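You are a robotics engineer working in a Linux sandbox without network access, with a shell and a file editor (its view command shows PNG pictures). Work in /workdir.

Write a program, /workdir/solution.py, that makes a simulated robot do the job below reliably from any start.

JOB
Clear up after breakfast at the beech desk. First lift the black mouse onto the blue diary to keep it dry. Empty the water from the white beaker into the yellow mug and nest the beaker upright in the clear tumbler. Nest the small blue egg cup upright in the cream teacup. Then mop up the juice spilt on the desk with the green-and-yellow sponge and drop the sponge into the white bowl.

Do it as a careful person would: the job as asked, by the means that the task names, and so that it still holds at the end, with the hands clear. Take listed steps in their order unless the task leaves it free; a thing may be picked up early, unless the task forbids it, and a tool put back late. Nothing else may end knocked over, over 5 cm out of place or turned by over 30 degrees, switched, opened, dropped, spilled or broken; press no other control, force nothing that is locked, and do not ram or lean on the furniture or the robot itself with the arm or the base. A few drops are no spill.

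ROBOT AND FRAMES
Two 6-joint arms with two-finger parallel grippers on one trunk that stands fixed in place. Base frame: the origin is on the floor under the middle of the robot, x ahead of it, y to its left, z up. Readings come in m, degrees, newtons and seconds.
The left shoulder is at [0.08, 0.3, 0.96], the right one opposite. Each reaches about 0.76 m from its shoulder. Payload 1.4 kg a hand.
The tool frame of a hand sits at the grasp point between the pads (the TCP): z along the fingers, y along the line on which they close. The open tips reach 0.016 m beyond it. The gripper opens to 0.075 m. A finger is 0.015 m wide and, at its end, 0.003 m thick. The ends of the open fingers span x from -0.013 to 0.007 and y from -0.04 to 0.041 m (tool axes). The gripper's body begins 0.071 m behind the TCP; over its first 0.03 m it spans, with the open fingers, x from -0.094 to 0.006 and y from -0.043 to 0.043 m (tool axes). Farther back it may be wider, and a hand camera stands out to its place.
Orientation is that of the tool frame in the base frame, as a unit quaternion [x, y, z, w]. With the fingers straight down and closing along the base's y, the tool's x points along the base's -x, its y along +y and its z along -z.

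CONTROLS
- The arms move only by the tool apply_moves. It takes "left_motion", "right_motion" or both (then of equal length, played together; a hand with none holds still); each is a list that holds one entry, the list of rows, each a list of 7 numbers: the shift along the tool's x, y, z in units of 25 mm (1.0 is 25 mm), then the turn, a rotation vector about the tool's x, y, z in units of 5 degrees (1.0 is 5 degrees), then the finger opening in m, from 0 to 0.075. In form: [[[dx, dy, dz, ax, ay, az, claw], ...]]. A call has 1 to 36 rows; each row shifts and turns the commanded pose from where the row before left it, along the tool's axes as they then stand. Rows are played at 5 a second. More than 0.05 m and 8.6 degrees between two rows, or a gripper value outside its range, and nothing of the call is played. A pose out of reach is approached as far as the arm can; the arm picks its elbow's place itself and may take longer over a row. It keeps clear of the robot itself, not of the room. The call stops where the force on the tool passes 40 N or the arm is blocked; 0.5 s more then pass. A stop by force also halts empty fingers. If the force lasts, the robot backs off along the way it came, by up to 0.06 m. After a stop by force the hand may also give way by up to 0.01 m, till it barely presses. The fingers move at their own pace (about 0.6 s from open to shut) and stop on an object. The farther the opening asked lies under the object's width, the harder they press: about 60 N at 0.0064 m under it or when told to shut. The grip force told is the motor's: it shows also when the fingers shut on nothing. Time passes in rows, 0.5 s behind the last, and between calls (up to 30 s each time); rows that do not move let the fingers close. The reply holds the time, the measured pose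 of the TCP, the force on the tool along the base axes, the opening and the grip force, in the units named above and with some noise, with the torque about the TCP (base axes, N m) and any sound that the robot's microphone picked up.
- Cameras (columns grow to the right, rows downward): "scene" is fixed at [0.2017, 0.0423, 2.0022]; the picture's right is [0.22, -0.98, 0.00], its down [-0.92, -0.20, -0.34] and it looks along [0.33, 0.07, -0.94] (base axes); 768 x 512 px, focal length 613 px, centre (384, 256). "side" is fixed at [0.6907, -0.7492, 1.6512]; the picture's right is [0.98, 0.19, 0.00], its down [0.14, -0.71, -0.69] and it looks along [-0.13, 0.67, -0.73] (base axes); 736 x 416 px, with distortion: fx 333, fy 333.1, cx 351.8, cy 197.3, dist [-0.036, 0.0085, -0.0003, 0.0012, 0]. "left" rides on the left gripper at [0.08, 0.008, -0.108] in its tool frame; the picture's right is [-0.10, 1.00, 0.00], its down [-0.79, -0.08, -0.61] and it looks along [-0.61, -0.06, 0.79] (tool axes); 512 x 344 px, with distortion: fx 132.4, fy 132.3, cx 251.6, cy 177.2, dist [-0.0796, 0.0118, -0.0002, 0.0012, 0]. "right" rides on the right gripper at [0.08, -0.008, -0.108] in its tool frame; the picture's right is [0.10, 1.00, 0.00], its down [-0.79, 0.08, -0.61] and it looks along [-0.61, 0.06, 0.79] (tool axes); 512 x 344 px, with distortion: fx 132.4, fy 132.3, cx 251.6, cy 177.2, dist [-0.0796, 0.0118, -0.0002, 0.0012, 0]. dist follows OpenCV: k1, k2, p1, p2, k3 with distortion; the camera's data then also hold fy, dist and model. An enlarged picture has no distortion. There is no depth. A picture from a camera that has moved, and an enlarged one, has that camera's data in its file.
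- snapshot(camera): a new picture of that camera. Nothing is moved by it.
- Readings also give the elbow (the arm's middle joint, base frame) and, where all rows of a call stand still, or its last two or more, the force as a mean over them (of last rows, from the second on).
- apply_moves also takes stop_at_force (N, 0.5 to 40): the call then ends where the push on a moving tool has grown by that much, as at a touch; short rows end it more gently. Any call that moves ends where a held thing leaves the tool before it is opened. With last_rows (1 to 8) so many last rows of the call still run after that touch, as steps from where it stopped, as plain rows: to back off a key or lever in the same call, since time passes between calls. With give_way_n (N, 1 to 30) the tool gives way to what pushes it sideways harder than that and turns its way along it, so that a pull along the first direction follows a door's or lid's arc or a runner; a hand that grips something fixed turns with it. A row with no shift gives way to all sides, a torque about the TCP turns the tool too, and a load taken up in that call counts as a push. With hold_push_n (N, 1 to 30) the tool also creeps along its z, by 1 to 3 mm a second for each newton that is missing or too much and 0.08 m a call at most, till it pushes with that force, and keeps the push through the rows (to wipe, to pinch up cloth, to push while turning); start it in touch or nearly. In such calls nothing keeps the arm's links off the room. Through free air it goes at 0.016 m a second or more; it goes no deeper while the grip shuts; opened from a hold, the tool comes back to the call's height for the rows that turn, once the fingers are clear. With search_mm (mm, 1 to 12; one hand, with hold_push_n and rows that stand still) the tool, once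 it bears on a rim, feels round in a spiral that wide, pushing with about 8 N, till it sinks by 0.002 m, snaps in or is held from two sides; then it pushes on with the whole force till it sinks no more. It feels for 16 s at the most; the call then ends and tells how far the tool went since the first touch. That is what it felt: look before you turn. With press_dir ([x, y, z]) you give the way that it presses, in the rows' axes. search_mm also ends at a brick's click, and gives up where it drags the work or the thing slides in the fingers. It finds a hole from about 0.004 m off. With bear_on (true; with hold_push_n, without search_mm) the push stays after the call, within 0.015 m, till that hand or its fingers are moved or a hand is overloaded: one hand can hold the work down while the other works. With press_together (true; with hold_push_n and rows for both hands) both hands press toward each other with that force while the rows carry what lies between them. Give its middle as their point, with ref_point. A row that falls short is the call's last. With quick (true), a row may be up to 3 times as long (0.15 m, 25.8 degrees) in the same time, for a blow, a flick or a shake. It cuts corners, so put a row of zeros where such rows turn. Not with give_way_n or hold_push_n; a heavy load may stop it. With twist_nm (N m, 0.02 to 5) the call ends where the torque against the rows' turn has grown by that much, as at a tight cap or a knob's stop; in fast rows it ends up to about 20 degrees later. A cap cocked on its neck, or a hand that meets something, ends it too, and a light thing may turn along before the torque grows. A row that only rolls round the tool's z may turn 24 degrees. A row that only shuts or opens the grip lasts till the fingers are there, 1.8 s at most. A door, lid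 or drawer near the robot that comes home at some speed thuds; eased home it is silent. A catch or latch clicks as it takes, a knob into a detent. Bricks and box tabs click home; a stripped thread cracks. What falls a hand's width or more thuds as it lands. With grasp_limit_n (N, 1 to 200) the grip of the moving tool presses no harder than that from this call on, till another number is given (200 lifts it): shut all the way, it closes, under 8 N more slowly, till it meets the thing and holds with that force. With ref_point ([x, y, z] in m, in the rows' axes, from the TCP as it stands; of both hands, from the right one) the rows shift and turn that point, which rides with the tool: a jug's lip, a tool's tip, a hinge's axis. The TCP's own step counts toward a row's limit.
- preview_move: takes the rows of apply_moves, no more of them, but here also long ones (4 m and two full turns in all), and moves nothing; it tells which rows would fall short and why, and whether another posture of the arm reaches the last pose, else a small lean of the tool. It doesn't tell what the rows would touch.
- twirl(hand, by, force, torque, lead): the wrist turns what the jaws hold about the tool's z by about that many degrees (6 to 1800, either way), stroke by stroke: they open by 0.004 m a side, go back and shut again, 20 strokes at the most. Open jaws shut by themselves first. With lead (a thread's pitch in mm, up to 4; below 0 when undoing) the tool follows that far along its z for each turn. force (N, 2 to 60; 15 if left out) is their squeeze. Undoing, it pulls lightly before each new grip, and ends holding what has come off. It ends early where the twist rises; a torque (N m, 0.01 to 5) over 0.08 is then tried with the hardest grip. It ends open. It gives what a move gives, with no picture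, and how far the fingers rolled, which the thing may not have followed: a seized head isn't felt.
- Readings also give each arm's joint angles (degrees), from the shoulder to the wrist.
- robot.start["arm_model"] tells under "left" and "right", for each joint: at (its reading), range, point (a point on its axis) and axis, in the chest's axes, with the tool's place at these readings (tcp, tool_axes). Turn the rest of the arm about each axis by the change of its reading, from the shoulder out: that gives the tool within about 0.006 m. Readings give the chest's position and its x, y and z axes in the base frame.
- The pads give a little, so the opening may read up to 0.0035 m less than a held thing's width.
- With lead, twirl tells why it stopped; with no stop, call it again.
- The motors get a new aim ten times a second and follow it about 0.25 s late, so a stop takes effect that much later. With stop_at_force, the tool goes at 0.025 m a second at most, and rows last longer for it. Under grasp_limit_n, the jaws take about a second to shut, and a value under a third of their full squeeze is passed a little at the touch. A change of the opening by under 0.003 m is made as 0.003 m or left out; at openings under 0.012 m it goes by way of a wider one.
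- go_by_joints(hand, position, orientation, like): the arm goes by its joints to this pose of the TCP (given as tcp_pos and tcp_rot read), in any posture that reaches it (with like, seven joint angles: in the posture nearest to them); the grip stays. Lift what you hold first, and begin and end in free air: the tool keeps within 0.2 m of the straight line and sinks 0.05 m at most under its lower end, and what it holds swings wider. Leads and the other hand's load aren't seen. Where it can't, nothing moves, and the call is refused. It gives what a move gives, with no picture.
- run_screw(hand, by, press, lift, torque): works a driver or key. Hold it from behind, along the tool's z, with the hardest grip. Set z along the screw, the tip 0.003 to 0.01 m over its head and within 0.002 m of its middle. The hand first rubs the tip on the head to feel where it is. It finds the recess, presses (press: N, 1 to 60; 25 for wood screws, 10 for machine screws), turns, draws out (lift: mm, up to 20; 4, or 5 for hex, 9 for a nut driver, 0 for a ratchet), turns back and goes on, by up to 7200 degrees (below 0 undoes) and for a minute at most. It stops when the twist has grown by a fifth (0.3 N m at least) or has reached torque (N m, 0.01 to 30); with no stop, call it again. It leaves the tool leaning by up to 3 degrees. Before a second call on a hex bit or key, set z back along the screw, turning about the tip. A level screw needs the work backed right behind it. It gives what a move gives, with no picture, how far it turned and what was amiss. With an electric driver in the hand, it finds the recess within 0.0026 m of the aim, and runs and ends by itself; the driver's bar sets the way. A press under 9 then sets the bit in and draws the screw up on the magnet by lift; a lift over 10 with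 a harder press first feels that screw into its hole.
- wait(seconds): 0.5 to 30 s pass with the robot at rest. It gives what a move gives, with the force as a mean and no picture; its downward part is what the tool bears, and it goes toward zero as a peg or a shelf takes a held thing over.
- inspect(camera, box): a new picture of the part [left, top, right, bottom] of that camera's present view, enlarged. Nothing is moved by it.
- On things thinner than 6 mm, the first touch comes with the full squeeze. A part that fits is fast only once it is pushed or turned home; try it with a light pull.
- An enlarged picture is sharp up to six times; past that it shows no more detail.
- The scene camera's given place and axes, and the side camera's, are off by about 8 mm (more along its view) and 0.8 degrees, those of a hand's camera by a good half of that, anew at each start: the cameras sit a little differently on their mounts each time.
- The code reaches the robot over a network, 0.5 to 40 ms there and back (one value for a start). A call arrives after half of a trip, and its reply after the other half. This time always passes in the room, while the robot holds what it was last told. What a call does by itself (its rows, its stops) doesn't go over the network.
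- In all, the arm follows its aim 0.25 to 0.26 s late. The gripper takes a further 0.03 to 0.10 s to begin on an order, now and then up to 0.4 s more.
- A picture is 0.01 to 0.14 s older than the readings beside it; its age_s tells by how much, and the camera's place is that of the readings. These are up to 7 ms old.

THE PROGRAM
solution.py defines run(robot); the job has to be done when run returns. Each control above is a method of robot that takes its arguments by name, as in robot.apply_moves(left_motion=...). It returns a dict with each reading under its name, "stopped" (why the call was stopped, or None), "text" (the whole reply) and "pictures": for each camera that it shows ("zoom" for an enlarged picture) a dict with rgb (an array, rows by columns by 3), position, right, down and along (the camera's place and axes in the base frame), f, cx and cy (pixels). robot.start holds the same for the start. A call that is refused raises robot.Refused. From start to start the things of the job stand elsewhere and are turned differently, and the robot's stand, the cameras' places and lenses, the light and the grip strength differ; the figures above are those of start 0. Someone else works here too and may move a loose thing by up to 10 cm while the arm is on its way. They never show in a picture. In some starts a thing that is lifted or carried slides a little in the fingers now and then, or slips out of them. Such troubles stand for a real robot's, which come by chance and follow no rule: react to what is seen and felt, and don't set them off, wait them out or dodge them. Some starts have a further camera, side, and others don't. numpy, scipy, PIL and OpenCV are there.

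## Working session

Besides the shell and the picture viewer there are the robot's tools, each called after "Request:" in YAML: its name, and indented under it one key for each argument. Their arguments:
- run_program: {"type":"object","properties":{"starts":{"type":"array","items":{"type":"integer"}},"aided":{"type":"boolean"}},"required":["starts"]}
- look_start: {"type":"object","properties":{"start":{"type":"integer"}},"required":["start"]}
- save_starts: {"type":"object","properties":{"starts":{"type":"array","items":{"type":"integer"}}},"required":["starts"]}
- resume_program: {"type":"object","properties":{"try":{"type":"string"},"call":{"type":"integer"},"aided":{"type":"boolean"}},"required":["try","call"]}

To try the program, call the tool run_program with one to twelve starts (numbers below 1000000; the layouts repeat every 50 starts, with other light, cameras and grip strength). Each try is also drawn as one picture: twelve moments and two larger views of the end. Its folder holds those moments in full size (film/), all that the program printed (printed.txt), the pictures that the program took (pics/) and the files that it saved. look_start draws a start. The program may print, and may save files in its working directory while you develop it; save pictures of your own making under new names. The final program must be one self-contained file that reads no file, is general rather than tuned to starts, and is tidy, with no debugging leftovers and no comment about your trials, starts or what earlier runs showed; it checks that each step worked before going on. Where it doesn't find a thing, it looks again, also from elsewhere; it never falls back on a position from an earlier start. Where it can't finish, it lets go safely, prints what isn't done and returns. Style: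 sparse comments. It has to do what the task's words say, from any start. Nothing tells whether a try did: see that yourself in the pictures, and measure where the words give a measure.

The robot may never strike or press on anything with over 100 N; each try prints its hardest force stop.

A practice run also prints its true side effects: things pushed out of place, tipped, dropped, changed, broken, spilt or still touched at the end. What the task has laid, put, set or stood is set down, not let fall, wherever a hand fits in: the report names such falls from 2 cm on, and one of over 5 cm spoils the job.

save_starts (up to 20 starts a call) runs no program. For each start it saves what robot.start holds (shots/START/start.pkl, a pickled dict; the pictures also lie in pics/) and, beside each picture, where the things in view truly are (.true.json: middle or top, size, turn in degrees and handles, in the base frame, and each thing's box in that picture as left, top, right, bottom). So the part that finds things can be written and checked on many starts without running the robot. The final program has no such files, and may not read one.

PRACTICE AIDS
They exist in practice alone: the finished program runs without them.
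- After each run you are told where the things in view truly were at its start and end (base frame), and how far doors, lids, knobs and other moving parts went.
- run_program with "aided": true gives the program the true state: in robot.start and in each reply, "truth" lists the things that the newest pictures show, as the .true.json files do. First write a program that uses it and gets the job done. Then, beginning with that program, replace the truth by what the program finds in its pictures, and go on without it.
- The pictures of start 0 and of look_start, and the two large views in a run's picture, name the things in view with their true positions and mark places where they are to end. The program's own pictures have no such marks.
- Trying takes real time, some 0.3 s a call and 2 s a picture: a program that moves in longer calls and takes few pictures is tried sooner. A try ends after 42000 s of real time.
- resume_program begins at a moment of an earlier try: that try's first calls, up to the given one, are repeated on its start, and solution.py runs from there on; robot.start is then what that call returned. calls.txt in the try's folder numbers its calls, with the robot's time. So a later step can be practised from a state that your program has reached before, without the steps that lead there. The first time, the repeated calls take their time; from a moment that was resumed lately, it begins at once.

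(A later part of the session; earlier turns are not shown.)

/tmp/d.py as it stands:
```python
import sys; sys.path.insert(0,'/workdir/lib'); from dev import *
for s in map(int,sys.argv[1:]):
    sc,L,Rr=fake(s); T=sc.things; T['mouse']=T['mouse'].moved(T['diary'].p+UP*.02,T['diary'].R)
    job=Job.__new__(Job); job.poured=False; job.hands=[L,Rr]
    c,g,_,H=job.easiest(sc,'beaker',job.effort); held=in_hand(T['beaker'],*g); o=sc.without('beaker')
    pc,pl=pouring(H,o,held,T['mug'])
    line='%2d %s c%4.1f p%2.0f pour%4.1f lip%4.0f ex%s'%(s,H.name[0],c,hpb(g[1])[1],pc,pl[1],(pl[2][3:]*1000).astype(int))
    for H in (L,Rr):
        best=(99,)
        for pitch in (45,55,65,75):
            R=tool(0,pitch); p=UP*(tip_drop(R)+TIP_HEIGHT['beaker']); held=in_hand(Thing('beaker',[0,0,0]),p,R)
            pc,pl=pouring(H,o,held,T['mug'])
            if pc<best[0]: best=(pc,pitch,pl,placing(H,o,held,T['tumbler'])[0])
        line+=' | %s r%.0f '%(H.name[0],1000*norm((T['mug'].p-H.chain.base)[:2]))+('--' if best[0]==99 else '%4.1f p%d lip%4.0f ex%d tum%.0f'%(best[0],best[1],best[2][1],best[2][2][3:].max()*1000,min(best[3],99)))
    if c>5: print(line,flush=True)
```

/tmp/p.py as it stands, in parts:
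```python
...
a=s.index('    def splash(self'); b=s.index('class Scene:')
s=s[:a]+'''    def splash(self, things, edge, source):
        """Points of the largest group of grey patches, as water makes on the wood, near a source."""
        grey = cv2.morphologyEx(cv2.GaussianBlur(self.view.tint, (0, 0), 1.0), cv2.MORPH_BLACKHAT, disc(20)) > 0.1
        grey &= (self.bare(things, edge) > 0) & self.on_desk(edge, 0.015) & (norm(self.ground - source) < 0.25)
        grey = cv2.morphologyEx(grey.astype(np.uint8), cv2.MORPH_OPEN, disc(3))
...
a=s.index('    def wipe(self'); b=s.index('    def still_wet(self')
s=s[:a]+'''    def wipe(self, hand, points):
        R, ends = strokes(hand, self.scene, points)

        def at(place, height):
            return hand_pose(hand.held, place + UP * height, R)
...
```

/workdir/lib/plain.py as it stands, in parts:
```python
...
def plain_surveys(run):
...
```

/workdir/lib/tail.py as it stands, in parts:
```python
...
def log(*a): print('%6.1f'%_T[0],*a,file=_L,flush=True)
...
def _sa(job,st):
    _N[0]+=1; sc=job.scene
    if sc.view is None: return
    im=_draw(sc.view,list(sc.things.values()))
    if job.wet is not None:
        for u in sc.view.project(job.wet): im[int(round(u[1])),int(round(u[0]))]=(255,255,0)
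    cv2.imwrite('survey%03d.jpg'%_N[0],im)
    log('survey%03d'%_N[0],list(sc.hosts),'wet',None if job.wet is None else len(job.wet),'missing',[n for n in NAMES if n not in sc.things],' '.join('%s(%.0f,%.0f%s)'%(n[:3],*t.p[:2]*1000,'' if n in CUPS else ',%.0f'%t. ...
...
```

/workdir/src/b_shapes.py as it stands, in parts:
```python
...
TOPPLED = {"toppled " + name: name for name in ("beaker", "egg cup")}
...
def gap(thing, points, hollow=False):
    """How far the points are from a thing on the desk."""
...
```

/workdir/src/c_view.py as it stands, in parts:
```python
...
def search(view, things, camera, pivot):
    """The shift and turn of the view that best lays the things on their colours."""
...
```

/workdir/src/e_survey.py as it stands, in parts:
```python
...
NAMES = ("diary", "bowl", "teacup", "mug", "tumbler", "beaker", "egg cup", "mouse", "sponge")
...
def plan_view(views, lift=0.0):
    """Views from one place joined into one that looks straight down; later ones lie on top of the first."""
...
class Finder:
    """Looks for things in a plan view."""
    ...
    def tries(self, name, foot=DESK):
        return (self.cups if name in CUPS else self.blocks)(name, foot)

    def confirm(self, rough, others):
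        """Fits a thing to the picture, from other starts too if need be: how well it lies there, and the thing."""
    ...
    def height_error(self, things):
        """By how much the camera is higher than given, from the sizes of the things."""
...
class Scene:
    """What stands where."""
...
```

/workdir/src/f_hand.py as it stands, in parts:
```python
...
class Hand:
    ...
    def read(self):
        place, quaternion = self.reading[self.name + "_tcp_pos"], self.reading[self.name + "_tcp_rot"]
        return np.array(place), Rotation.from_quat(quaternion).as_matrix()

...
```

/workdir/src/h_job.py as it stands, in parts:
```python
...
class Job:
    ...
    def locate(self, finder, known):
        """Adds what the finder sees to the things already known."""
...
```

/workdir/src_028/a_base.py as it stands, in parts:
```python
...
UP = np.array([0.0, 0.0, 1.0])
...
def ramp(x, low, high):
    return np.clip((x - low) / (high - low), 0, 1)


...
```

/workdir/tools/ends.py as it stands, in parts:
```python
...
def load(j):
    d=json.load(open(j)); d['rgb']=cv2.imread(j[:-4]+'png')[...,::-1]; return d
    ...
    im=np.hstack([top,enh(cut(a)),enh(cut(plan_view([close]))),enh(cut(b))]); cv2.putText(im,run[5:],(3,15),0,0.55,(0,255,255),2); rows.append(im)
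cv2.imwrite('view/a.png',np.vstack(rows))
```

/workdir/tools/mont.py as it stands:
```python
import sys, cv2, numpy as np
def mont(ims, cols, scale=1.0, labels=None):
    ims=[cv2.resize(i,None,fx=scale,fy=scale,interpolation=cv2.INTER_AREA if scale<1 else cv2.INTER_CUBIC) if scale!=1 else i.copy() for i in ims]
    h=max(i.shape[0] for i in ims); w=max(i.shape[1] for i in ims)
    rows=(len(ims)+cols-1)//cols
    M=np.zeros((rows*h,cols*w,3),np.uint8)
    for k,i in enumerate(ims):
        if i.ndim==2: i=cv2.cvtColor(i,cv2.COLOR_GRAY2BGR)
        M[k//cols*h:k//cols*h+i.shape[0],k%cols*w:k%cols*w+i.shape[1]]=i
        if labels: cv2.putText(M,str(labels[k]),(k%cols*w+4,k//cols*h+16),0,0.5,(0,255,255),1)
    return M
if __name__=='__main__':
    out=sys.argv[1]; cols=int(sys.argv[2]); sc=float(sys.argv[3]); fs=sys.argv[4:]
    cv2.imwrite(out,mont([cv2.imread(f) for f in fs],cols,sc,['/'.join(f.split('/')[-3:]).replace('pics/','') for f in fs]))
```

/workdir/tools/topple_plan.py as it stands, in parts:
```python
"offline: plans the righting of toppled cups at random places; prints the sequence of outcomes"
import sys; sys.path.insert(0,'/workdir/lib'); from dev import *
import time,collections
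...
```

```bash
cd /workdir && cat lib/plain.py; grep -n "def mont" -A12 lib/dev.py; for s in 13 9 3; do echo == $s; awk '/== set_aside/{p=1} p{print substr($0,1,230)} /cycle 0/{if(p) exit}' runs/031_start$s/log.txt | head -40; done; ls runs/031_start13 | head -80 | tr '\n' ' '
```

```text
"surveys of any run from its pics/ folder"
from dev import *
import json,os
def _load(j):
    d=json.load(open(j)); d['rgb']=cv2.imread(j[:-4]+'png')[...,::-1]; return d
def plain_surveys(run):
    out=[]; cam=json.load(open(run+'/pics/000_scene.json'))
    for j in sorted(glob.glob(run+'/pics/*.json'),key=lambda f:int(os.path.basename(f).split('_')[0])):
        if 'true' in j or os.path.basename(j).startswith('000'): continue
        d=json.load(open(j))
        if j.endswith('_scene.json'): out.append([j])
        elif j.endswith('_zoom.json') and out and d['position'][2]>1.8 and d['along'][2]<-.85: out[-1].append(j)
    for s in out:
        vs=[View({**cam,**_load(j)}) for j in s]; yield os.path.basename(s[0])[:3],[v for v in vs if v.f<vs[0].f*3.2]
== 13
  74.5 == set_aside right 
  74.5 == put right spot
  80.3   move r 2 [ 471.4 -112.5  930. ] [109.5  35.2   0. ] err [ 2.9 -1.1 -0.2] 0.7 F [-13.3  -2.7  -4. ]
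  80.3 look018 r d[ 5.9 -5.2 -0.4] r[-0.7 -0.4 -0.4] held[ 9.2  0.5 24.4][0.1 0.2 0.2] w47.5 top:0.97/30 tea:1.00/48 mug:1.00/38
  82.7   move r 1 [507.8 -95.9 834.4] [109.5  35.2   0. ] err [0.1 0.2 1.2] 0.5 F [-8.1 -2.4 -0.9]
  82.7 look019 r d[ 0.9 -0.1 -0.7] r[-0.3  0.3  0.2] held[ 8.8  0.7 24.4][ 0.  -0.1  0.1] w47.5 top:1.00/30 tea:0.90/72 mug:1.00/29
  83.9   move r 1 [508.3 -97.  826.4] [109.8  35.3  -0. ] err [ 0.2 -1.7 -1. ] 0.3 F [11.2  2.6 -1.1]
  83.9 look020 r d[-1.3  1.1 -0.5] r[-0.3  0.2  0.4] held[ 8.4  0.9 24.8][ 0.  -0.2  0.1] w47.5 top:1.00/30 tea:0.94/71 mug:0.97/30
  85.2   move r 1 [508.2 -97.4 811.8] [109.8  35.1  -0.1] err [ 0.9 -1.1  3. ] 0.3 F [-0.1  0.8  0.8]
  87.7   grip r 75.0 -> 75.0 F 0.0
  90.0   move r 1 [508.9 -96.8 873.7] [109.9  35.3  -0.3] err [0.3 0.1 1.8] 0.6 F [-10.9  -2.   -2.3]
  96.6   move r 3 [ 300. -300.  960.] [-0. 15.  0.] err [-0.5  2.6  1.9] 0.6 F [-3.3 -0.8 -1.4]
  96.6 survey021 [] wet 853 missing [] dia(522,-381,4) bow(550,569) tea(631,-126) mug(642,14) tum(555,247) bea(526,129) egg(503,-75) mou(629,-236,-10) spo(625,400,95)
  96.6 == cycle 0 UP
== 9
  74.8 == set_aside right 
  74.8 == put right spot
  82.1   move r 3 [ 512.6 -364.7  834.1] [96.2 25.9  0.2] err [ 0.3 -1.  -0.8] 0.5 F [-0.2  0.3 -0.9]
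  82.1 look017 r d[-0.3 -3.8  1.6] r[-0.5 -0.1  0.1] held[ 9.2  0.  23.8][ 0.  -0.7  0. ] w47.3 top:1.00/29 mou:0.97/93 dia:1.00/16
  83.4   move r 1 [ 512.  -365.9  825.8] [96.2 25.2  0.2] err [ 1.6 -1.   0.8] 0.4 F [ 0.1 -0.4  0.4]
  83.4 look018 r d[-0.3 -1.4 -0.3] r[ 0.1 -0.  -0.3] held[ 8.8  0.4 23.6][ 0.  -0.2  0.1] w47.3 top:1.00/30 mou:0.99/89
  84.8   move r 1 [ 511.7 -366.3  810.6] [96.3 25.   0.2] err [1.3 0.1 2.7] 0.4 F [-2.8  0.8  2.9]
  86.9   grip r 75.0 -> 75.0 F 0.1
  89.0   move r 1 [ 512.7 -366.7  874.2] [96.4 24.9 -0.1] err [ 0.7 -0.6  1.3] 0.2 F [-1.4  0.2 -1.9]
  94.9   move r 3 [ 300. -300.  960.] [-0. 15.  0.] err [ 1.3  1.9 -1.6] 0.3 F [-5.  -0.4 -2.6]
  94.9 survey019 [] wet 805 missing [] dia(520,-538,4) bow(634,470) tea(550,-249) mug(529,-80) tum(514,77) bea(659,-48) egg(513,-348) mou(625,-404,84) spo(670,226,14)
  94.9 == cycle 0 UP
== 3
  74.7 == set_aside right 
  74.7 == put right spot
  78.9   move r 2 [ 514.  -294.6  930. ] [-101.9   25.1    6. ] err [ 0.   0.3 -0. ] 0.2 F [-11.   -3.1  -3.4]
  78.9 look017 r d[2.5 1.3 1.6] r[ 0.2 -0.5 -0.1] held[10.5 -1.2 26.9][-0.  -0.6 -0. ] w47.6 top:0.97/32 tea:1.00/56 mou:0.81/36
  81.2   move r 1 [ 514.  -294.6  837.5] [-101.9   25.1    6. ] err [-0.1 -1.   0.4] 0.3 F [2.3 0.8 0.5]
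  81.2 look018 r d[-0.5  1.7 -0.3] r[ 0.3 -0.2  0.2] held[10.3 -1.3 27.3][ 0.  -0.3  0. ] w47.6 top:0.89/32 tea:1.00/74 mou:0.66/34
  82.5   move r 1 [ 513.6 -294.8  829.3] [-101.9   24.2    6. ] err [-1.  -0.4 -0.2] 0.3 F [1.1 1.5 0.7]
  82.5 look019 r d[0.  0.2 0.1] r[-0.1  0.1 -0. ] held[10.4 -1.2 27.6][ 0.  -0.1 -0. ] w47.6 top:0.86/32 tea:1.00/78 mou:0.65/30
  83.8   move r 1 [ 513.6 -294.9  814.6] [-101.9   24.1    6. ] err [-0.3 -0.3  1.5] 0.2 F [-1.5  0.7  1.2]
  85.8   grip r 75.0 -> 74.6 F 0.1
  87.7   move r 1 [ 515.3 -294.3  876.8] [-102.    24.     6.3] err [1.5 1.5 1.9] 0.3 F [ 0.5 -0.5 -1.9]
  92.7   move r 3 [ 300. -300.  960.] [-0. 15.  0.] err [ 2.3 -3.2  4.5] 1.0 F [ 1.1  0.9 -0.7]
  92.7 survey020 [] wet 845 missing ['egg cup'] dia(523,-489,4) bow(541,432) tea(582,-200) mug(589,-64) tum(567,161) bea(589,51) mou(623,-345,155) spo(679,254,164) top(518,-284,-103)
  92.7 easiest toppled egg cup 3.5 grip right [77.5 35.   0. ]
  92.7 == grasp right toppled egg cup
 100.2   move r 2 [ 513.4 -305.9  930. ] [77.5 35.   0. ] err [ 0.2 -0.4  0.1] 0.3 F [-5.8  3.3 -1.3]
 100.2 look021 r d[ 0.3 -2.5  0.7] r[-0.8  0.2 -0.2] f[-0.4 -1.2] top:0.97/36 mou:0.88/65 tea:1.00/28
 102.1   move r 1 [ 513.1 -307.1  868. ] [77.6 35.  -0. ] err [ 0.9 -1.4  1.1] 0.4 F [-5.4  2.4  1.2]
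 102.1 look022 r d[ 0.6 -0.6  1.5] r[-0.   0.3  0. ] f[-0.4  0.4] top:1.00/34 mou:0.95/73 tea:1.00/20
 103.5   move r 1 [ 512.6 -306.7  845. ] [77.4 35.  -0. ] err [0.  1.4 0.4] 0.4 F [ 1.2 -0.9  2.3]
 103.5 look023 r d[ 0.3 -1.8 -0.9] r[-0.   0.3 -0.3] f[-0.   1.2] top:0.94/33 mou:0.91/79
 105.2   move r 1 [ 512.5 -305.5  813. ] [77.1 35.  -0. ] err [-0.2 -0.5 -0.1] 0.4 F [-0.2 -1.3  1.7]
 105.2 look024 r d[-0.1 -0.1 -0.3] r[ 0.2 -0.1  0.1] f[-0.1  0.3] top:0.95/19 mou:0.80/77
 108.3   grip r 0.0 -> 46.8 F 17.1
 110.4   move r 1 [ 509.5 -306.2  860.7] [77.2 35.1  0.3] err [-2.2 -1.7 -4. ] 0.6 F [-1.8  0.7 -3.4]
 110.4 look025 r d[-0.2  1.1 -0.6] r[ 0. -0.  0.] held[23.6  0.  20.7][0. 0. 0.] w46.8 mou:0.92/77
 110.4 == set_aside right 
 110.4 == put right spot
 118.5   move r 2 [ 477.4 -283.3  864.5] [-96.  -51.6   0. ] err [-0.7  0.2 -3.2] 0.7 F [ 4.9 -1.9 -2.7]
 118.5 look026 r d[ 0.5 -0.3 -1.1] r[-0.1 -0.9  0.2] held[-3.3 -0.  54.5][0. 0. 0.] w46.8 tea:1.00/46 mou:0.88/28 mug:0.97/45
 120.6   move r 1 [ 517.3 -281.7  864.5] [-96.  -51.6   0. ] err [ 0.4  0.5 -1.2] 0.7 F [-6.1  2.6  0.6]
 120.6 look027 r d[ 0.6 -2.4 -0.7] r[ 0.3 -0.  -0.3] held[-3.3 -0.  54.5][0. 0. 0.] w46.8 tea:1.00/45 mug:0.96/42
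 121.9   move r 1 [ 517.3 -281.7  856.5] [-96.  -51.6   0. ] err [-0.6  0.3 -1.3] 0.2 F [-0.6 -0.3  1.4]
 121.9 look028 r d[ 0.1 -0.2 -0.3] r[ 0.1 -0.2  0.1] held[-3.3 -0.  54.5][0. 0. 0.] w46.8 mou:0.95/17 tea:1.00/47 mug:0.99/43
 123.2   move r 1 [ 517.3 -281.7  841.5] [-96.  -51.6   0. ] err [-1.5  0.6  1.2] 0.6 F [-4.7  0.3  2.4]
 125.3   grip r 75.0 -> 74.7 F 0.1
 127.2   move r 1 [ 517.8 -281.7  902.5] [-96.2 -51.8  -0.1] err [ 0.3 -0.4  2. ] 0.5 F [ 0.4  0.  -2. ]
 131.7   move r 3 [ 300. -300.  960.] [-0. 15.  0.] err [1.3 0.9 1.8] 0.6 F [-3.2 -0.2 -1.4]
 131.7 survey029 [] wet 845 missing [] dia(523,-489,4) bow(541,432) tea(582,-200) mug(589,-64) tum(567,161) bea(589,51) egg(516,-285) mou(623,-345,155) spo(679,254,164)
 131.7 == cycle 0 UP
calls.txt film film.png film_rel1_side.jpg log.txt look002.jpg look003.jpg look004.jpg look005.jpg look006.jpg look007.jpg look008.jpg look009.jpg look010.jpg look011.jpg look013.jpg look014.jpg look015.jpg look016.jpg look017.jpg look018.jpg look019.jpg look020.jpg look022.jpg look024.jpg look026.jpg look028.jpg look030.jpg look031.jpg look032.jpg look033.jpg look035.jpg look036.jpg look037.jpg look038.jpg look040.jpg look041.jpg look042.jpg look043.jpg look045.jpg look046.jpg look047.jpg look048.jpg look050.jpg look051.jpg look052.jpg look053.jpg look055.jpg look056.jpg look057.jpg look058.jpg moves.pkl pics pics.pkl printed.txt solution.py survey001.jpg survey012.jpg survey021.jpg survey023.jpg survey025.jpg survey027.jpg survey029.jpg survey034.jpg survey039.jpg survey044.jpg survey049.jpg survey054.jpg survey059.jpg survey060.jpg 
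```

```bash
cd /workdir && cat src/c_view.py | sed -n 1,302p
```

```text
# ---------------------------------------------------------------- pictures

class View:
    """An undistorted picture with its camera, and how much each pixel looks like each colour."""

    def __init__(self, picture):
        self.raw = picture["rgb"].astype(np.float32)
        self.rgb = cv2.GaussianBlur(self.raw, (0, 0), 0.7)
        self.size = np.array(self.rgb.shape[1::-1])
        self.f = float(picture["f"])
        self.centre = np.array([picture["cx"], picture["cy"]], float) - 0.5
        self.p = np.array(picture["position"], float)
        self.R = Rotation.from_matrix(np.array([picture[k] for k in ("right", "down", "along")]).T).as_matrix()
        self.hidden = np.zeros(self.rgb.shape[:2], np.float32)

    def like(self):
        return colours(self.rgb)

    def tint(self):
        return np.log((self.rgb[..., 0] + 4) / (self.rgb[..., 2] + 4))

    def project(self, points):
        c = (points - self.p) @ self.R
        return c[..., :2] / np.maximum(c[..., 2:], 1e-3) * self.f + self.centre

    def depth(self, points):
        return (points - self.p) @ self.R[:, 2]

    def rays(self, uv):
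        xy = (np.asarray(uv, float) - self.centre) / self.f
        return np.concatenate([xy, np.ones_like(xy[..., :1])], -1) @ self.R.T

    def on_plane(self, uv, z):
        rays = self.rays(uv)
        return self.p + rays * (z - self.p[2]) / rays[..., 2:]

    def within(self, uv, margin=0):
        return np.all((uv >= margin) & (uv <= self.size - 1 - margin), -1)

    def shift(self, by, rotation, pivot):
        self.p = pivot + rotation @ (self.p - pivot) + by
        self.R = rotation @ self.R


def sample(image, uv, outside=None):
    flat = np.ascontiguousarray(uv.reshape(-1, uv.shape[-2], 2) if uv.ndim > 2 else uv[None], np.float32)
    border = cv2.BORDER_REPLICATE if outside is None else cv2.BORDER_CONSTANT
    got = cv2.remap(image, flat, None, cv2.INTER_LINEAR, borderMode=border, borderValue=outside or 0)
    return got.reshape(uv.shape[:-1] + image.shape[2:])


def disc(radius):
    return cv2.getStructuringElement(cv2.MORPH_ELLIPSE, (2 * radius + 1, 2 * radius + 1))


def colours(rgb):
    hue, sat, val = cv2.split(cv2.cvtColor(rgb / 255, cv2.COLOR_RGB2HSV))

    def band(low, high, soft):
        return ramp(hue, low - soft, low) * ramp(hue, high + soft, high)

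    like = {
        "wood": band(22, 37, 5) * ramp(sat, 0.3, 0.42) * ramp(val, 0.1, 0.18),
        "yellow": band(45, 65, 5) * ramp(sat, 0.35, 0.55) * ramp(val, 0.08, 0.15),
        "blue": band(210, 245, 12) * ramp(sat, 0.25, 0.42) * ramp(val, 0.08, 0.16),
        "green": band(95, 170, 20) * ramp(sat, 0.22, 0.4) * ramp(val, 0.04, 0.09),
        "white": ramp(sat, 0.42, 0.28) * ramp(val, 0.14, 0.24),
    }
    like["foam"] = np.maximum(like["green"], like["yellow"])
    like["yellow cup"] = np.maximum(like["yellow"], 0.5 * like["white"])
    like["blue cup"] = np.maximum(like["blue"], 0.5 * like["white"])
    like["black"] = ramp(val, 0.36, 0.22) * np.maximum(ramp(sat, 0.5, 0.35), ramp(val, 0.16, 0.1))
    return {k: v.astype(np.float32) for k, v in like.items()}


def hull_of(view, points):
    points = points[view.depth(points) > 0.01]
    if len(points) < 6:
        return None
    uv = view.project(points)
    order = cv2.convexHull(uv.astype(np.float32), returnPoints=False)[:, 0]
    return (points[order], uv[order]) if len(order) > 2 else None


def paint(view, mask, points):
    hull = hull_of(view, points)
    if hull:
        cv2.fillConvexPoly(mask, np.round(np.clip(hull[1], -8000, 8000) * 4).astype(np.int32), 1, shift=2)


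def outline(view, thing, spacing=5.0):
    """Points on a thing's silhouette within the picture, with their outward normals there."""
    thing = thing.as_cup()
    hulls = [h for h in (hull_of(view, piece) for piece in thing.pieces()) if h]
    points, normals = [np.zeros((0, 3))], [np.zeros((0, 2))]
    for k, (X, uv) in enumerate(hulls):
        side = np.roll(uv, -1, 0) - uv
        along = np.r_[0, np.cumsum(norm(side))]
        at = np.arange(0.5, along[-1], max(along[-1] / 600, spacing))
        i = np.searchsorted(along, at) - 1
        t = (at - along[i]) / (along[i + 1] - along[i])
        A, B = X[i], np.roll(X, -1, 0)[i]
        t = (t * view.depth(A) / (t * view.depth(A) + (1 - t) * view.depth(B)))[:, None]
        P = A * (1 - t) + B * t
        keep = view.within(view.project(P), 4) & (view.depth(P) > 0.03)
        if thing.name.startswith("finger"):
            keep &= P[:, 2] > -0.007
        if len(hulls) == 2:
            other = hulls[1 - k][1].astype(np.float32)
            keep &= np.array([cv2.pointPolygonTest(other, tuple(u), True) < -3 for u in view.project(P).tolist()], bool)
            height = (P - thing.p) @ thing.R[:, 2]
            keep &= np.abs(height - 0.02) > 0.0095
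        points.append(P[keep])
        normals.append(unit(side[i][keep][:, ::-1] * [1, -1]))
    return np.concatenate(points), np.concatenate(normals)


def clear_outlines(view, things, only=None):
    """The outlines without what nearer things or the robot hide."""
    mask = view.hidden.copy()
    found = {}
    for thing in sorted(things, key=lambda t: (t.name == "diary", norm((t.p + t.top) / 2 - view.p))):
        for piece in thing.handle_piece():
            paint(view, mask, piece)
        P, n = outline(view, thing) if only in (None, thing.name) else ((), ())
        if len(P):
            uv = view.project(P)
            free = sample(mask, np.stack([uv - 3 * n, uv + 4 * n])).max(0) < 0.5
            if free.sum() > 7:
                found[thing.name] = P[free], n[free]
        if thing.name != "tumbler":
            for piece in thing.pieces():
                paint(view, mask, piece)
    return found


def edge_offsets(view, uv, normals, colour, reach):
    """How far along each normal the thing's edge lies, and how plain it is."""
    step = max(1.0, reach / 16)
    s = np.arange(-np.ceil(reach / step) - 4, np.ceil(reach / step) + 5) * step
    line = uv[:, None] + normals[:, None] * s[None, :, None]
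    sideways = normals[:, None, ::-1] * [1, -1]
    rgb = sum(sample(view.rgb, line + sideways * k) for k in (-1.5, 0, 1.5)) / 3
    change = norm(rgb[:, 2:] - rgb[:, :-2]) / (0.25 * norm(rgb[:, 2:] + rgb[:, :-2]) + 40)
    like = sample(view.like[colour], line)
    inner = (like[:, :-8] + like[:, 1:-7] + like[:, 2:-6]) / 3
    outer = (like[:, 8:] + like[:, 7:-1] + like[:, 6:-2]) / 3
    middle = change[:, 3:-3]
    peak = (middle >= change[:, 2:-4]) & (middle >= change[:, 4:-2])
    plain = np.minimum(middle / 0.2, 1) * (0.25 + 0.75 * inner) * (1 - 0.6 * outer) * peak
    best = np.argmax(plain * np.exp(-0.7 * (s[4:-4] / reach) ** 2) * (1 + 0.2 * middle), 1)
    i = np.arange(len(uv))
    a, b, c = change[i, best + 2], change[i, best + 3], change[i, best + 4]
    fine = np.clip(0.5 * (a - c) / np.minimum(a - 2 * b + c, -1e-6), -0.5, 0.5)
    return s[best + 4] + fine * step, plain[i, best]


def slopes(view, points, normals):
    """Change of the picture place along the normal for a shift of each point."""
    c = (points - view.p) @ view.R
    g = np.c_[normals, -np.sum(normals * c[:, :2], 1) / c[:, 2]] * view.f / c[:, 2:]
    return g @ view.R.T


def tumbler_lines(view, thing):
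    """Points on the glass's dark rim, with their normals in the picture."""
    ring = level(np.arange(0, 360, 4.0))
    P = thing.top + ring * TUMBLER_RIM - UP * 0.0008
    uv = view.project(P)
    n = unit((view.project(P + np.cross(UP, ring) * 0.001) - uv)[:, ::-1] * [1, -1])
    keep = view.within(uv, 4) & (view.depth(P) > 0.03)
    if keep.any():
        keep &= sample(view.hidden, uv) < 0.5
    return P[keep], n[keep]


def line_offsets(view, uv, normals, width, reach):
    """How far along each normal a thin line lies, dark or glinting, and how plain it is."""
    half = int(np.clip(round(0.5 * width + 1.5), 2, 8))
    s = np.arange(-np.ceil(reach) - half - 1, np.ceil(reach) + half + 2)
    line = uv[:, None] + normals[:, None] * s[None, :, None]
    sideways = normals[:, None, ::-1] * [1, -1]
    rgb = sum(sample(view.rgb, line + sideways * k) for k in (-1.5, 0, 1.5)) / 3
    before, here, after = rgb[:, :-2 * half], rgb[:, half:-half], rgb[:, 2 * half:]
    ridge = np.sum((here - before) * (here - after), -1)
    ridge = np.sqrt(np.maximum(ridge, 0)) / (0.25 * norm(before + after) + 40)
    ridge = cv2.GaussianBlur(ridge, (5, 1), 0.3 * half)
    peak = (ridge[:, 1:-1] >= ridge[:, :-2]) & (ridge[:, 1:-1] >= ridge[:, 2:])
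    at = s[half + 1:-half - 1]
    best = np.argmax(ridge[:, 1:-1] * peak * np.exp(-0.7 * (at / reach) ** 2), 1)
    i = np.arange(len(uv))
    a, b, c = ridge[i, best], ridge[i, best + 1], ridge[i, best + 2]
    fine = np.clip(0.5 * (a - c) / np.minimum(a - 2 * b + c, -1e-6), -0.5, 0.5)
    return at[best] + fine, np.minimum(b / 0.2, 1) * peak[i, best]


def measure(view, things, reach, only=None):
    """For each thing in sight: outline points, their slopes, edge offsets and plainness."""
    found = {}
    for name, (P, n) in clear_outlines(view, things, only).items():
        if name != "tumbler":
            found[name] = (P, slopes(view, P, n), *edge_offsets(view, view.project(P), n, COLOUR[name], reach))
    for thing in things:
        from_above = view.p[2] > thing.top[2] + 0.3 * norm((view.p - thing.p)[:2])
        if thing.name == "tumbler" and only in (None, "tumbler") and from_above:
            P, n = tumbler_lines(view, thing)
            if len(P) > 7:
                width = 0.0025 * view.f / view.depth(thing.top)
                found[thing.name] = (P, slopes(view, P, n), *line_offsets(view, view.project(P), n, width, reach))
    return found


def search(view, things, camera, pivot):
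    """The shift and turn of the view that best lays the things on their colours."""
    groups = []
    for name, (P, n) in clear_outlines(view, things).items():
        if COLOUR[name]:
            pick = np.linspace(0, len(P) - 1, min(len(P), 36)).astype(int)
            pixel = (n[pick] @ view.R[:, :2].T) * (view.depth(P[pick]) / view.f)[:, None]
            groups.append((COLOUR[name], P[pick], pixel, min(len(P) / 40, 1.0)))
    best = np.zeros(6)
    if not groups:
        return best
    random = np.random.default_rng(0)
    inverse, spread, middle = np.linalg.inv(camera), camera * 1.5, best
    for blur, count in ((7, 1500), (5, 700), (4, 500), (3, 400), (2, 400), (1.5, 300)):
        tries = np.r_[[best, np.zeros(6)], random.multivariate_normal(middle, spread, count)]
        rotations = turn(tries[:, 3:]) @ view.R
        places = pivot + turn(tries[:, 3:]) @ (view.p - pivot) + tries[:, :3]
        score = -0.012 * np.sum(tries @ inverse * tries, 1)
        maps = {c: cv2.GaussianBlur(view.like[c], (0, 0), blur) for c in {g[0] for g in groups}}
        for colour, P, pixel, weight in groups:
            c = (np.r_[P - pixel * (blur + 1), P + pixel * (blur + 1)] - places[:, None]) @ rotations
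            like = sample(maps[colour], c[..., :2] / np.maximum(c[..., 2:], 1e-3) * view.f + view.centre)
            score += weight * (like[:, :len(P)] - like[:, len(P):]).mean(1)
        elite = tries[np.argsort(-score)[:30]]
        best, middle = elite[0], elite[:10].mean(0)
        spread = np.cov(elite.T) + camera * 0.004
    return best


def fit(view, things, loose, camera=None, pivot=None, reaches=(9, 7, 5, 4, 3, 3), start=None, only=None):
    """Moves the view and the things till the outlines lie on the edges.

    loose gives, by name, how far a thing may shift and turn (six spreads); camera is the covariance of
    the view's shift and turn about pivot. Returns each thing's share of matched outline and the
    covariance that is left for the view.
    """
    free = [t for t in things if t.name in loose]
    size = 6 + 6 * len(free)
    prior = np.zeros((size, size))
    prior[:6, :6] = np.eye(6) * 1e12 if camera is None else np.linalg.inv(camera)
    for k, thing in enumerate(free):
        block = slice(6 + 6 * k, 12 + 6 * k)
        prior[block, block] = np.diag(1 / (np.array(loose[thing.name]) + 1e-6) ** 2)
    pivot = view.p.copy() if pivot is None else np.array(pivot)
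    gone, normal, share = np.zeros(size), prior, {}
    if start is not None:
        gone[:6] = start
        view.shift(start[:3], turn(start[3:]), pivot)
        pivot = pivot + start[:3]
    for reach in reaches:
        blocks = []
        for name, (P, g, offset, plain) in measure(view, things, reach, only).items():
            J = np.zeros((len(P), size))
            J[:, :6] = -np.c_[g, np.cross(P - pivot, g)]
            for k, thing in enumerate(free):
                if thing.name == name:
                    J[:, 6 + 6 * k:12 + 6 * k] = np.c_[g, np.cross(P - thing.p, g)]
            spread = np.hypot(0.7, 0.0005 * norm(g))
            blocks.append((name, J, offset, plain, spread))
        step, share = np.zeros(size), {}
        for soften in (1.0, 0.6, 0.4, 0.3):
            normal, pull = prior.copy(), -prior @ gone
            for name, J, offset, plain, spread in blocks:
                miss = offset - J @ step
                trust = plain / (1 + (miss / np.maximum(soften * reach * 0.6, 1.3 * spread)) ** 2) ** 2
                w = trust * min(1, 25 / len(J)) / np.maximum(spread, 0.15 * reach) ** 2
                normal += J.T @ (J * w[:, None])
                pull += J.T @ (w * offset)
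                share[name] = (float(np.mean((np.abs(miss) < 2 * spread) & (plain > 0.2))), len(J))
            step = np.linalg.solve(normal, pull)
        gone += step
        view.shift(step[:3], turn(step[3:6]), pivot)
        pivot = pivot + step[:3]
        for k, thing in enumerate(free):
            thing.p = thing.p + step[6 + 6 * k:9 + 6 * k]
            thing.R = turn(step[9 + 6 * k:12 + 6 * k]) @ thing.R
    return share, np.linalg.inv(normal)[:6, :6]


def agreement(view, things, only=None):
    """For each thing in sight: the share of its outline that lies on an edge of its colour, and the outline's size."""
    found = {}
    for name, (P, g, offset, plain) in measure(view, things, 4, only).items():
        near = np.abs(offset) < 2 * np.hypot(0.7, 0.0005 * norm(g))
        found[name] = float(np.mean(near * ramp(plain, 0.08, 0.35))), len(P)
    return found
```

```bash
cd /workdir && cat lib/dev.py | head -60; cat > tools/eggcrops.py <<'E'
import sys,pickle,re
sys.path.insert(0,'/workdir/lib')
from dev import *
out=[]
for run,ids in (('031_start13',(1,12,21,34)),('031_start9',(11,19,32,41)),('031_start3',(11,20,29,47)),('031_start5',(11,24,43)),('031_start21',(11,22,28,45))):
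    L=open('runs/'+run+'/log.txt').read()
    for i in ids:
        line=[l for l in L.split('\n') if 'survey%03d'%i in l][0]
        m=re.search(r'(egg|top)\((\d+),(-?\d+)',line); x,y=int(m[2]),int(m[3])
        im=cv2.imread('runs/%s/survey%03d.jpg'%(run,i)); r,c=900-x,840-y
        cr=cv2.resize(im[r-70:r+70,c-70:c+70],None,fx=2,fy=2,interpolation=cv2.INTER_CUBIC)
        cv2.putText(cr,'%s %d %s'%(run[4:],i,m[1]),(3,14),0,.5,(0,0,255),1); out.append(cr)
while len(out)%5: out.append(out[0]*0)
cv2.imwrite('view/a.png',np.vstack([np.hstack(out[i:i+5]) for i in range(0,len(out),5)]))
E
OMP_NUM_THREADS=1 python3 tools/eggcrops.py
```

```text
import glob,sys,pickle,types
sys.path.insert(0,'/workdir/tools')
def source(): return ''.join(open(f).read() for f in sorted(glob.glob('/workdir/src/*.py')))
open('/tmp/built_%d.py'%__import__('os').getpid(),'w').write(source())
exec(compile(source(),'/tmp/built_%d.py'%__import__('os').getpid(),'exec'))
from mont import mont
np.set_printoptions(precision=3,suppress=True,linewidth=200)
TN={'computer mouse':'mouse','tape water cup':'beaker','cereal bowl':'bowl'}
def true_things(lst):
    out={}
    for t in lst:
        n=TN.get(t['name'],t['name'])
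        if n not in PIECES: continue
        c=np.array(t['centre']); yaw=t.get('yaw',0)
        if n=='mouse': yaw+=90
        if n in('mug','teacup'): c=c-level(float(yaw))*{'mug':0.019,'teacup':0.0128}[n]
        if n=='diary': yaw=yaw+2
        if n=='sponge':
            k=np.array(t['corners']); e=max([k[1]-k[0],k[2]-k[1]],key=lambda v:np.hypot(*v[:2])); yaw=bearing(e); c=k.mean(0)
        out[n]=Thing(n,[c[0],c[1],t['foot_top_z'][0] if 'foot_top_z' in t else DESK],about(2,yaw))
        if 'handles' in t: out[n].handle=bearing(np.array(t['handles'][0])-c)
    return out
def start_truth(s):
    import json
    out={}
    for c in ['right','left','side','scene']:
        try: out.update(true_things(json.load(open(f'/workdir/shots/{s}/pics/000_{c}.true.json'))['things']))
        except FileNotFoundError: pass
    return out
def draw(view,things,scale=1,img=None,col=(255,0,255)):
    if img is None: img=cv2.resize(np.clip(view.rgb*1.2,0,255).astype(np.uint8)[...,::-1],None,fx=scale,fy=scale,interpolation=cv2.INTER_CUBIC)
    for t in things:
        P,n=outline(view,t)
        for u in view.project(P):
            if view.within(u): cv2.circle(img,tuple(np.round(((u+.5)*scale-.5)*4).astype(int)),3,col,-1,shift=2)
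    return img
def fake(s):
    "scene + hands from a saved start (truth for things, start snapshot for clutter)"
    st=pickle.load(open(f'/workdir/shots/{s}/start.pkl','rb')); T=start_truth(s)
    sc=Scene(); sc.things=T; v=plan_view([View(st['pictures']['scene'])]); F=Finder(v)
    found=[t for t in (F.find(n,[],0,None) for n in ('mug','teacup','mouse','beaker','sponge')) if t and norm(t.p-T[t.name].p)<0.05]
    v.p=v.p+np.median([T[t.name].p-t.p for t in found],0)
    sc.view=v; sc.edge=F.front_edge(); sc.clutter=F.clutter([t.moved() for t in T.values()],(sc.edge[0]+[0.19,0,0],sc.edge[1]))
    O=Offsets(); rb=types.SimpleNamespace(start=st)
    return sc,Hand(rb,'left',O),Hand(rb,'right',O)
def hpb(R):
    h=np.degrees(np.arctan2(-R[0,1],R[1,1])); L=about(2,-h)@R@DOWN; return h,np.degrees(np.arctan2(-L[0,2],L[0,0])),np.degrees(np.arcsin(R[2,1]))
```

View /workdir/view/a.png

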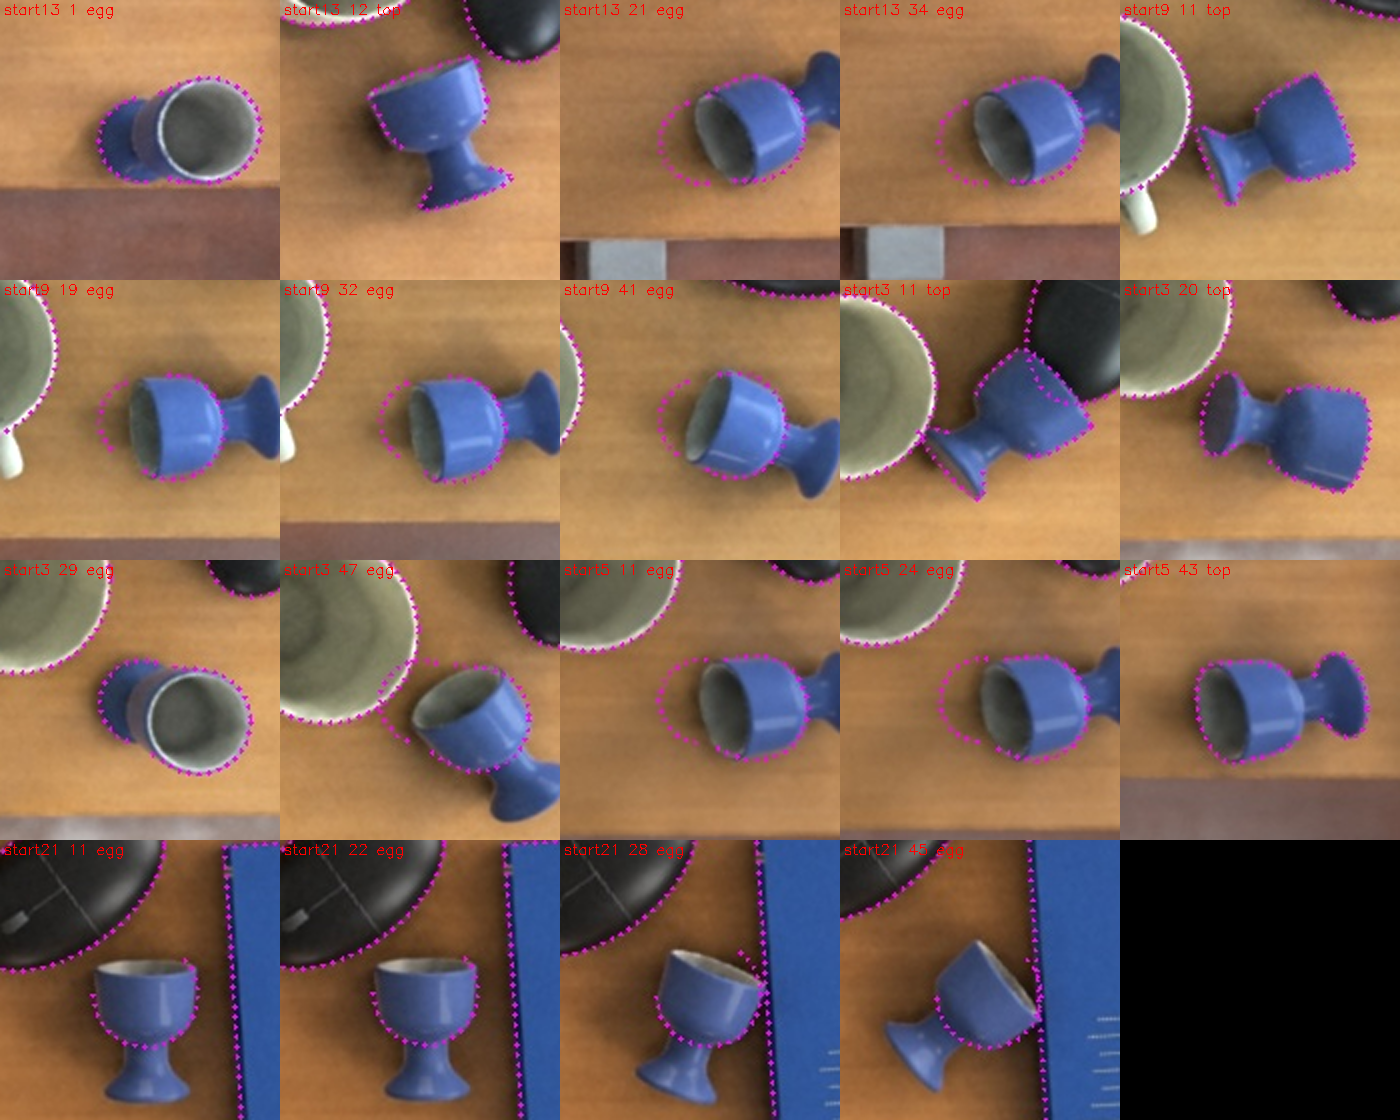

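```bash
cd /workdir && nproc && cat > tools/both.py <<'E'
import sys,pickle,re
sys.path.insert(0,'/workdir/lib')
from plain import *
import types
def job():
    j=Job.__new__(Job); j.hands=[]; j.scene=Scene(); return j
def one(run):
    out=[]; J=job(); lift=None
    S=list(plain_surveys(run))
    for tag,views in S[:14]:
        if lift is None:
            F=Finder(plan_view(views)); lift=F.height_error(list(J.locate(F,{}).values()))
        F=Finder(plan_view(views,lift)); T=J.locate(F,{})
        for name in ('egg cup','beaker'):
            others=[t for n,t in T.items() if TOPPLED.get(n,n)!=name and (name!='beaker' or n in NAMES[:5])]
            others=[t for t in others if t.name in NAMES[:NAMES.index(name)] or t.name=='toppled beaker']
            row=[]
            for n in (name,'toppled '+name):
                best=(0,0,None)
                for value,rough in F.tries(n):
                    if all(gap(o,rough.p+UP*.01)>.012 for o in others):
                        share,t=F.confirm(rough,others)
                        if share+.3*value-0.3*ramp(t.p[0],.75,.82)>best[0]+.3*best[1]: best=(share-0.3*ramp(t.p[0],.75,.82),value,t)
                row.append(best)
            out.append((run[5:],tag,name,[n for n in T if TOPPLED.get(n,n)==name],name in J.scene.hosts,[(round(a,2),round(b,2),None if t is None else tuple(np.round(t.p[:2]*1000).astype(int).tolist())) for a,b,t in row]))
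    return out
if __name__=='__main__':
    from multiprocessing import Pool
    with Pool(int(sys.argv[1])) as P: R=sum(P.map(one,sys.argv[2:],1),[])
    pickle.dump(R,open('/tmp/both.pkl','wb'))
E
export OMP_NUM_THREADS=1; time timeout 570 python3 tools/both.py 4 runs/031_start{13,9,3,5,21,0,18,92} && python3 - <<'E'
import pickle
for r in pickle.load(open('/tmp/both.pkl','rb')):
    eg=r[0][9:] in('13','9','3','5','21')
    if (r[2]=='egg cup')==eg: print(r[0][9:],r[1],r[3],'G' if r[4] else '',*[(float(a),float(b),c) for a,b,c in r[5]])
E
```

```text
2
real	9m30.087s
user	0m7.922s
sys	2m3.095s
```

```bash
cd /workdir && pkill -f tools/both.py; free -g | head -2; cat > tools/both.py <<'E'
import sys,pickle,re,time
sys.path.insert(0,'/workdir/lib')
from plain import *
def job():
    j=Job.__new__(Job); j.hands=[]; j.scene=Scene(); return j
def one(run,name,step):
    J=job(); lift=None
    for i,(tag,views) in enumerate(plain_surveys(run)):
        if i%step: continue
        t0=time.time()
        if lift is None:
            F=Finder(plan_view(views)); lift=F.height_error(list(J.locate(F,{}).values()))
        F=Finder(plan_view(views,lift)); T=J.locate(F,{})
        others=[t for t in T.values() if t.name in NAMES[:NAMES.index(name)]]
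        row=[]
        for n in (name,'toppled '+name):
            best=(0,0,None)
            for value,rough in F.tries(n):
                if all(gap(o,rough.p+UP*.01)>.012 for o in others):
                    share,t=F.confirm(rough,others); share-=0.3*ramp(t.p[0],.75,.82)
                    if share+.3*value>best[0]+.3*best[1]: best=(share,value,t)
            row.append(best)
        print(run[5:],tag,[n for n in T if TOPPLED.get(n,n)==name],'G' if name in J.scene.hosts else '',*['%.2f %.2f %s'%(a,b,None if t is None else tuple(np.round(t.p[:2]*1000).astype(int).tolist())) for a,b,t in row],'%.0fs'%(time.time()-t0),flush=True)
for run in sys.argv[3:]: one(run,sys.argv[1],int(sys.argv[2]))
E
export OMP_NUM_THREADS=1; (timeout 550 python3 tools/both.py "egg cup" 2 runs/031_start{13,9,3,5,21} > /tmp/b1.txt 2>&1 &  timeout 550 python3 tools/both.py beaker 1 runs/031_start{0,18,92} > /tmp/b2.txt 2>&1; wait); cat /tmp/b1.txt /tmp/b2.txt
```

```text
               total        used        free      shared  buff/cache   available
Mem:               3           0           3           0           0           3
031_start13 003 ['egg cup']  1.00 0.82 (478, -228) 0.24 0.22 (484, -214) 4s
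031_start13 088 ['egg cup']  0.54 0.38 (503, -75) 1.00 0.62 (514, -105) 2s
031_start13 110 ['egg cup']  0.53 0.39 (503, -75) 1.00 0.62 (514, -105) 2s
031_start13 132 ['egg cup']  0.53 0.38 (503, -75) 1.00 0.62 (513, -105) 2s
031_start13 178 ['egg cup']  0.54 0.41 (491, -78) 1.00 0.62 (502, -108) 2s
031_start13 223 ['toppled egg cup']  0.50 0.38 (479, -78) 1.00 0.62 (489, -108) 2s
031_start13 267 ['egg cup']  0.54 0.38 (468, -77) 0.93 0.62 (478, -106) 2s
031_start9 003 ['egg cup']  1.00 0.76 (506, -393) 0.00 0.00 None 4s
031_start9 084 ['egg cup']  0.64 0.37 (513, -348) 1.00 0.65 (513, -374) 2s
031_start9 106 ['egg cup']  0.65 0.37 (513, -348) 0.98 0.65 (513, -374) 2s
031_start9 128 ['egg cup']  0.65 0.36 (513, -348) 1.00 0.65 (513, -374) 2s
031_start9 174 ['egg cup']  0.57 0.37 (530, -365) 0.93 0.65 (523, -391) 2s
031_start9 194 ['egg cup']  0.61 0.36 (530, -365) 0.95 0.65 (523, -391) 2s
031_start9 246 []  0.36 0.21 (436, -456) 0.00 0.00 None 2s
031_start3 003 ['egg cup']  1.00 0.84 (510, -351) 0.00 0.00 None 4s
031_start3 085 ['toppled egg cup']  0.25 0.14 (533, -227) 0.94 0.67 (518, -284) 2s
031_start3 154 ['toppled egg cup']  0.24 0.22 (446, -398) 0.95 0.67 (521, -346) 2s
031_start3 197 ['egg cup']  0.63 0.45 (541, -272) 1.00 0.63 (522, -297) 2s
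031_start3 217 ['egg cup']  0.66 0.46 (541, -272) 0.98 0.63 (522, -297) 2s
031_start3 261 ['egg cup']  0.68 0.48 (540, -272) 0.98 0.62 (521, -297) 2s
031_start3 293 ['egg cup']  0.64 0.45 (528, -258) 0.98 0.63 (509, -284) 2s
031_start3 325 ['egg cup']  0.60 0.50 (518, -246) 1.00 0.61 (504, -275) 2s
031_start5 003 ['egg cup']  1.00 0.85 (475, -206) 0.00 0.00 None 4s
031_start5 060 ['egg cup']  0.52 0.35 (519, -206) 1.00 0.63 (520, -238) 2s
031_start5 082 ['egg cup']  0.52 0.34 (519, -206) 1.00 0.63 (520, -238) 2s
031_start5 117 ['egg cup']  0.52 0.36 (516, -204) 0.91 0.64 (518, -236) 2s
031_start5 164 ['egg cup']  0.53 0.33 (501, -208) 1.00 0.63 (501, -240) 3s
031_start5 185 ['egg cup']  0.53 0.33 (501, -208) 1.00 0.63 (501, -240) 2s
031_start5 215 ['toppled egg cup']  0.50 0.35 (490, -208) 1.00 0.64 (490, -240) 2s
031_start21 003 ['egg cup']  1.00 0.61 (511, -270) 0.00 0.00 None 4s
031_start21 060 ['egg cup']  0.86 0.29 (565, -351) 0.98 0.60 (543, -353) 2s
031_start21 082 ['egg cup']  0.86 0.29 (564, -351) 0.98 0.60 (543, -353) 2s
031_start21 128 ['egg cup']  0.74 0.23 (558, -365) 0.96 0.51 (537, -362) 2s
031_start21 162 ['egg cup']  0.70 0.19 (551, -369) 0.90 0.56 (533, -361) 3s
031_start21 196 ['egg cup']  0.65 0.18 (541, -372) 0.92 0.55 (525, -361) 2s
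031_start21 213 ['egg cup']  0.65 0.19 (541, -372) 0.92 0.55 (525, -361) 2s
031_start0 003 ['beaker']  0.81 0.90 (571, 132) 0.47 0.54 (428, 419) 5s
031_start0 067 ['beaker']  0.85 0.90 (564, 179) 0.41 0.75 (793, 536) 3s
031_start0 099 ['toppled beaker']  0.23 0.51 (528, -247) 0.81 0.71 (586, 278) 3s
031_start0 135 ['beaker']  0.85 0.89 (572, 194) 0.40 0.75 (793, 536) 3s
031_start0 165 ['toppled beaker']  0.26 0.51 (528, -247) 1.00 0.91 (565, 155) 3s
031_start0 198 ['toppled beaker']  0.24 0.51 (528, -247) 1.00 0.77 (601, 159) 4s
031_start0 232 ['beaker']  0.83 0.89 (572, 180) 0.42 0.75 (793, 536) 3s
031_start0 266 ['beaker'] G 0.00 0.00 None 0.40 0.75 (793, 536) 3s
031_start18 003 ['beaker']  1.00 0.91 (614, 118) 0.35 0.45 (374, 763) 5s
031_start18 069 ['beaker']  1.00 0.89 (523, 161) 0.35 0.46 (374, 763) 3s
031_start18 105 ['toppled beaker']  0.19 0.40 (787, -397) 0.98 0.79 (513, 135) 3s
031_start18 142 ['beaker']  1.00 0.89 (521, 134) 0.30 0.46 (370, 763) 3s
031_start18 172 ['toppled beaker']  0.21 0.39 (787, -397) 1.00 0.89 (533, 300) 3s
031_start18 204 ['toppled beaker']  0.21 0.39 (787, -396) 1.00 0.84 (526, 278) 3s
031_start18 238 ['beaker']  1.00 0.88 (520, 163) 0.35 0.46 (375, 763) 2s
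031_start18 269 ['beaker'] G 0.00 0.00 None 0.35 0.46 (375, 763) 2s
031_start92 003 ['beaker']  1.00 0.92 (557, 138) 0.85 0.41 (353, 35) 5s
031_start92 067 ['beaker']  1.00 0.91 (583, 179) 0.86 0.41 (353, 35) 3s
031_start92 101 ['toppled beaker']  0.22 0.50 (529, -223) 1.00 0.83 (588, 133) 3s
031_start92 138 ['beaker']  1.00 0.90 (597, 133) 0.86 0.41 (353, 35) 3s
031_start92 170 ['toppled beaker']  0.21 0.51 (529, -223) 1.00 0.89 (571, 164) 3s
031_start92 202 ['toppled beaker']  0.22 0.50 (529, -223) 1.00 0.84 (580, 200) 4s
031_start92 236 ['beaker']  1.00 0.92 (580, 181) 0.81 0.41 (353, 35) 3s
031_start92 267 ['beaker'] G 0.22 0.50 (529, -223) 0.82 0.41 (353, 35) 3s
```

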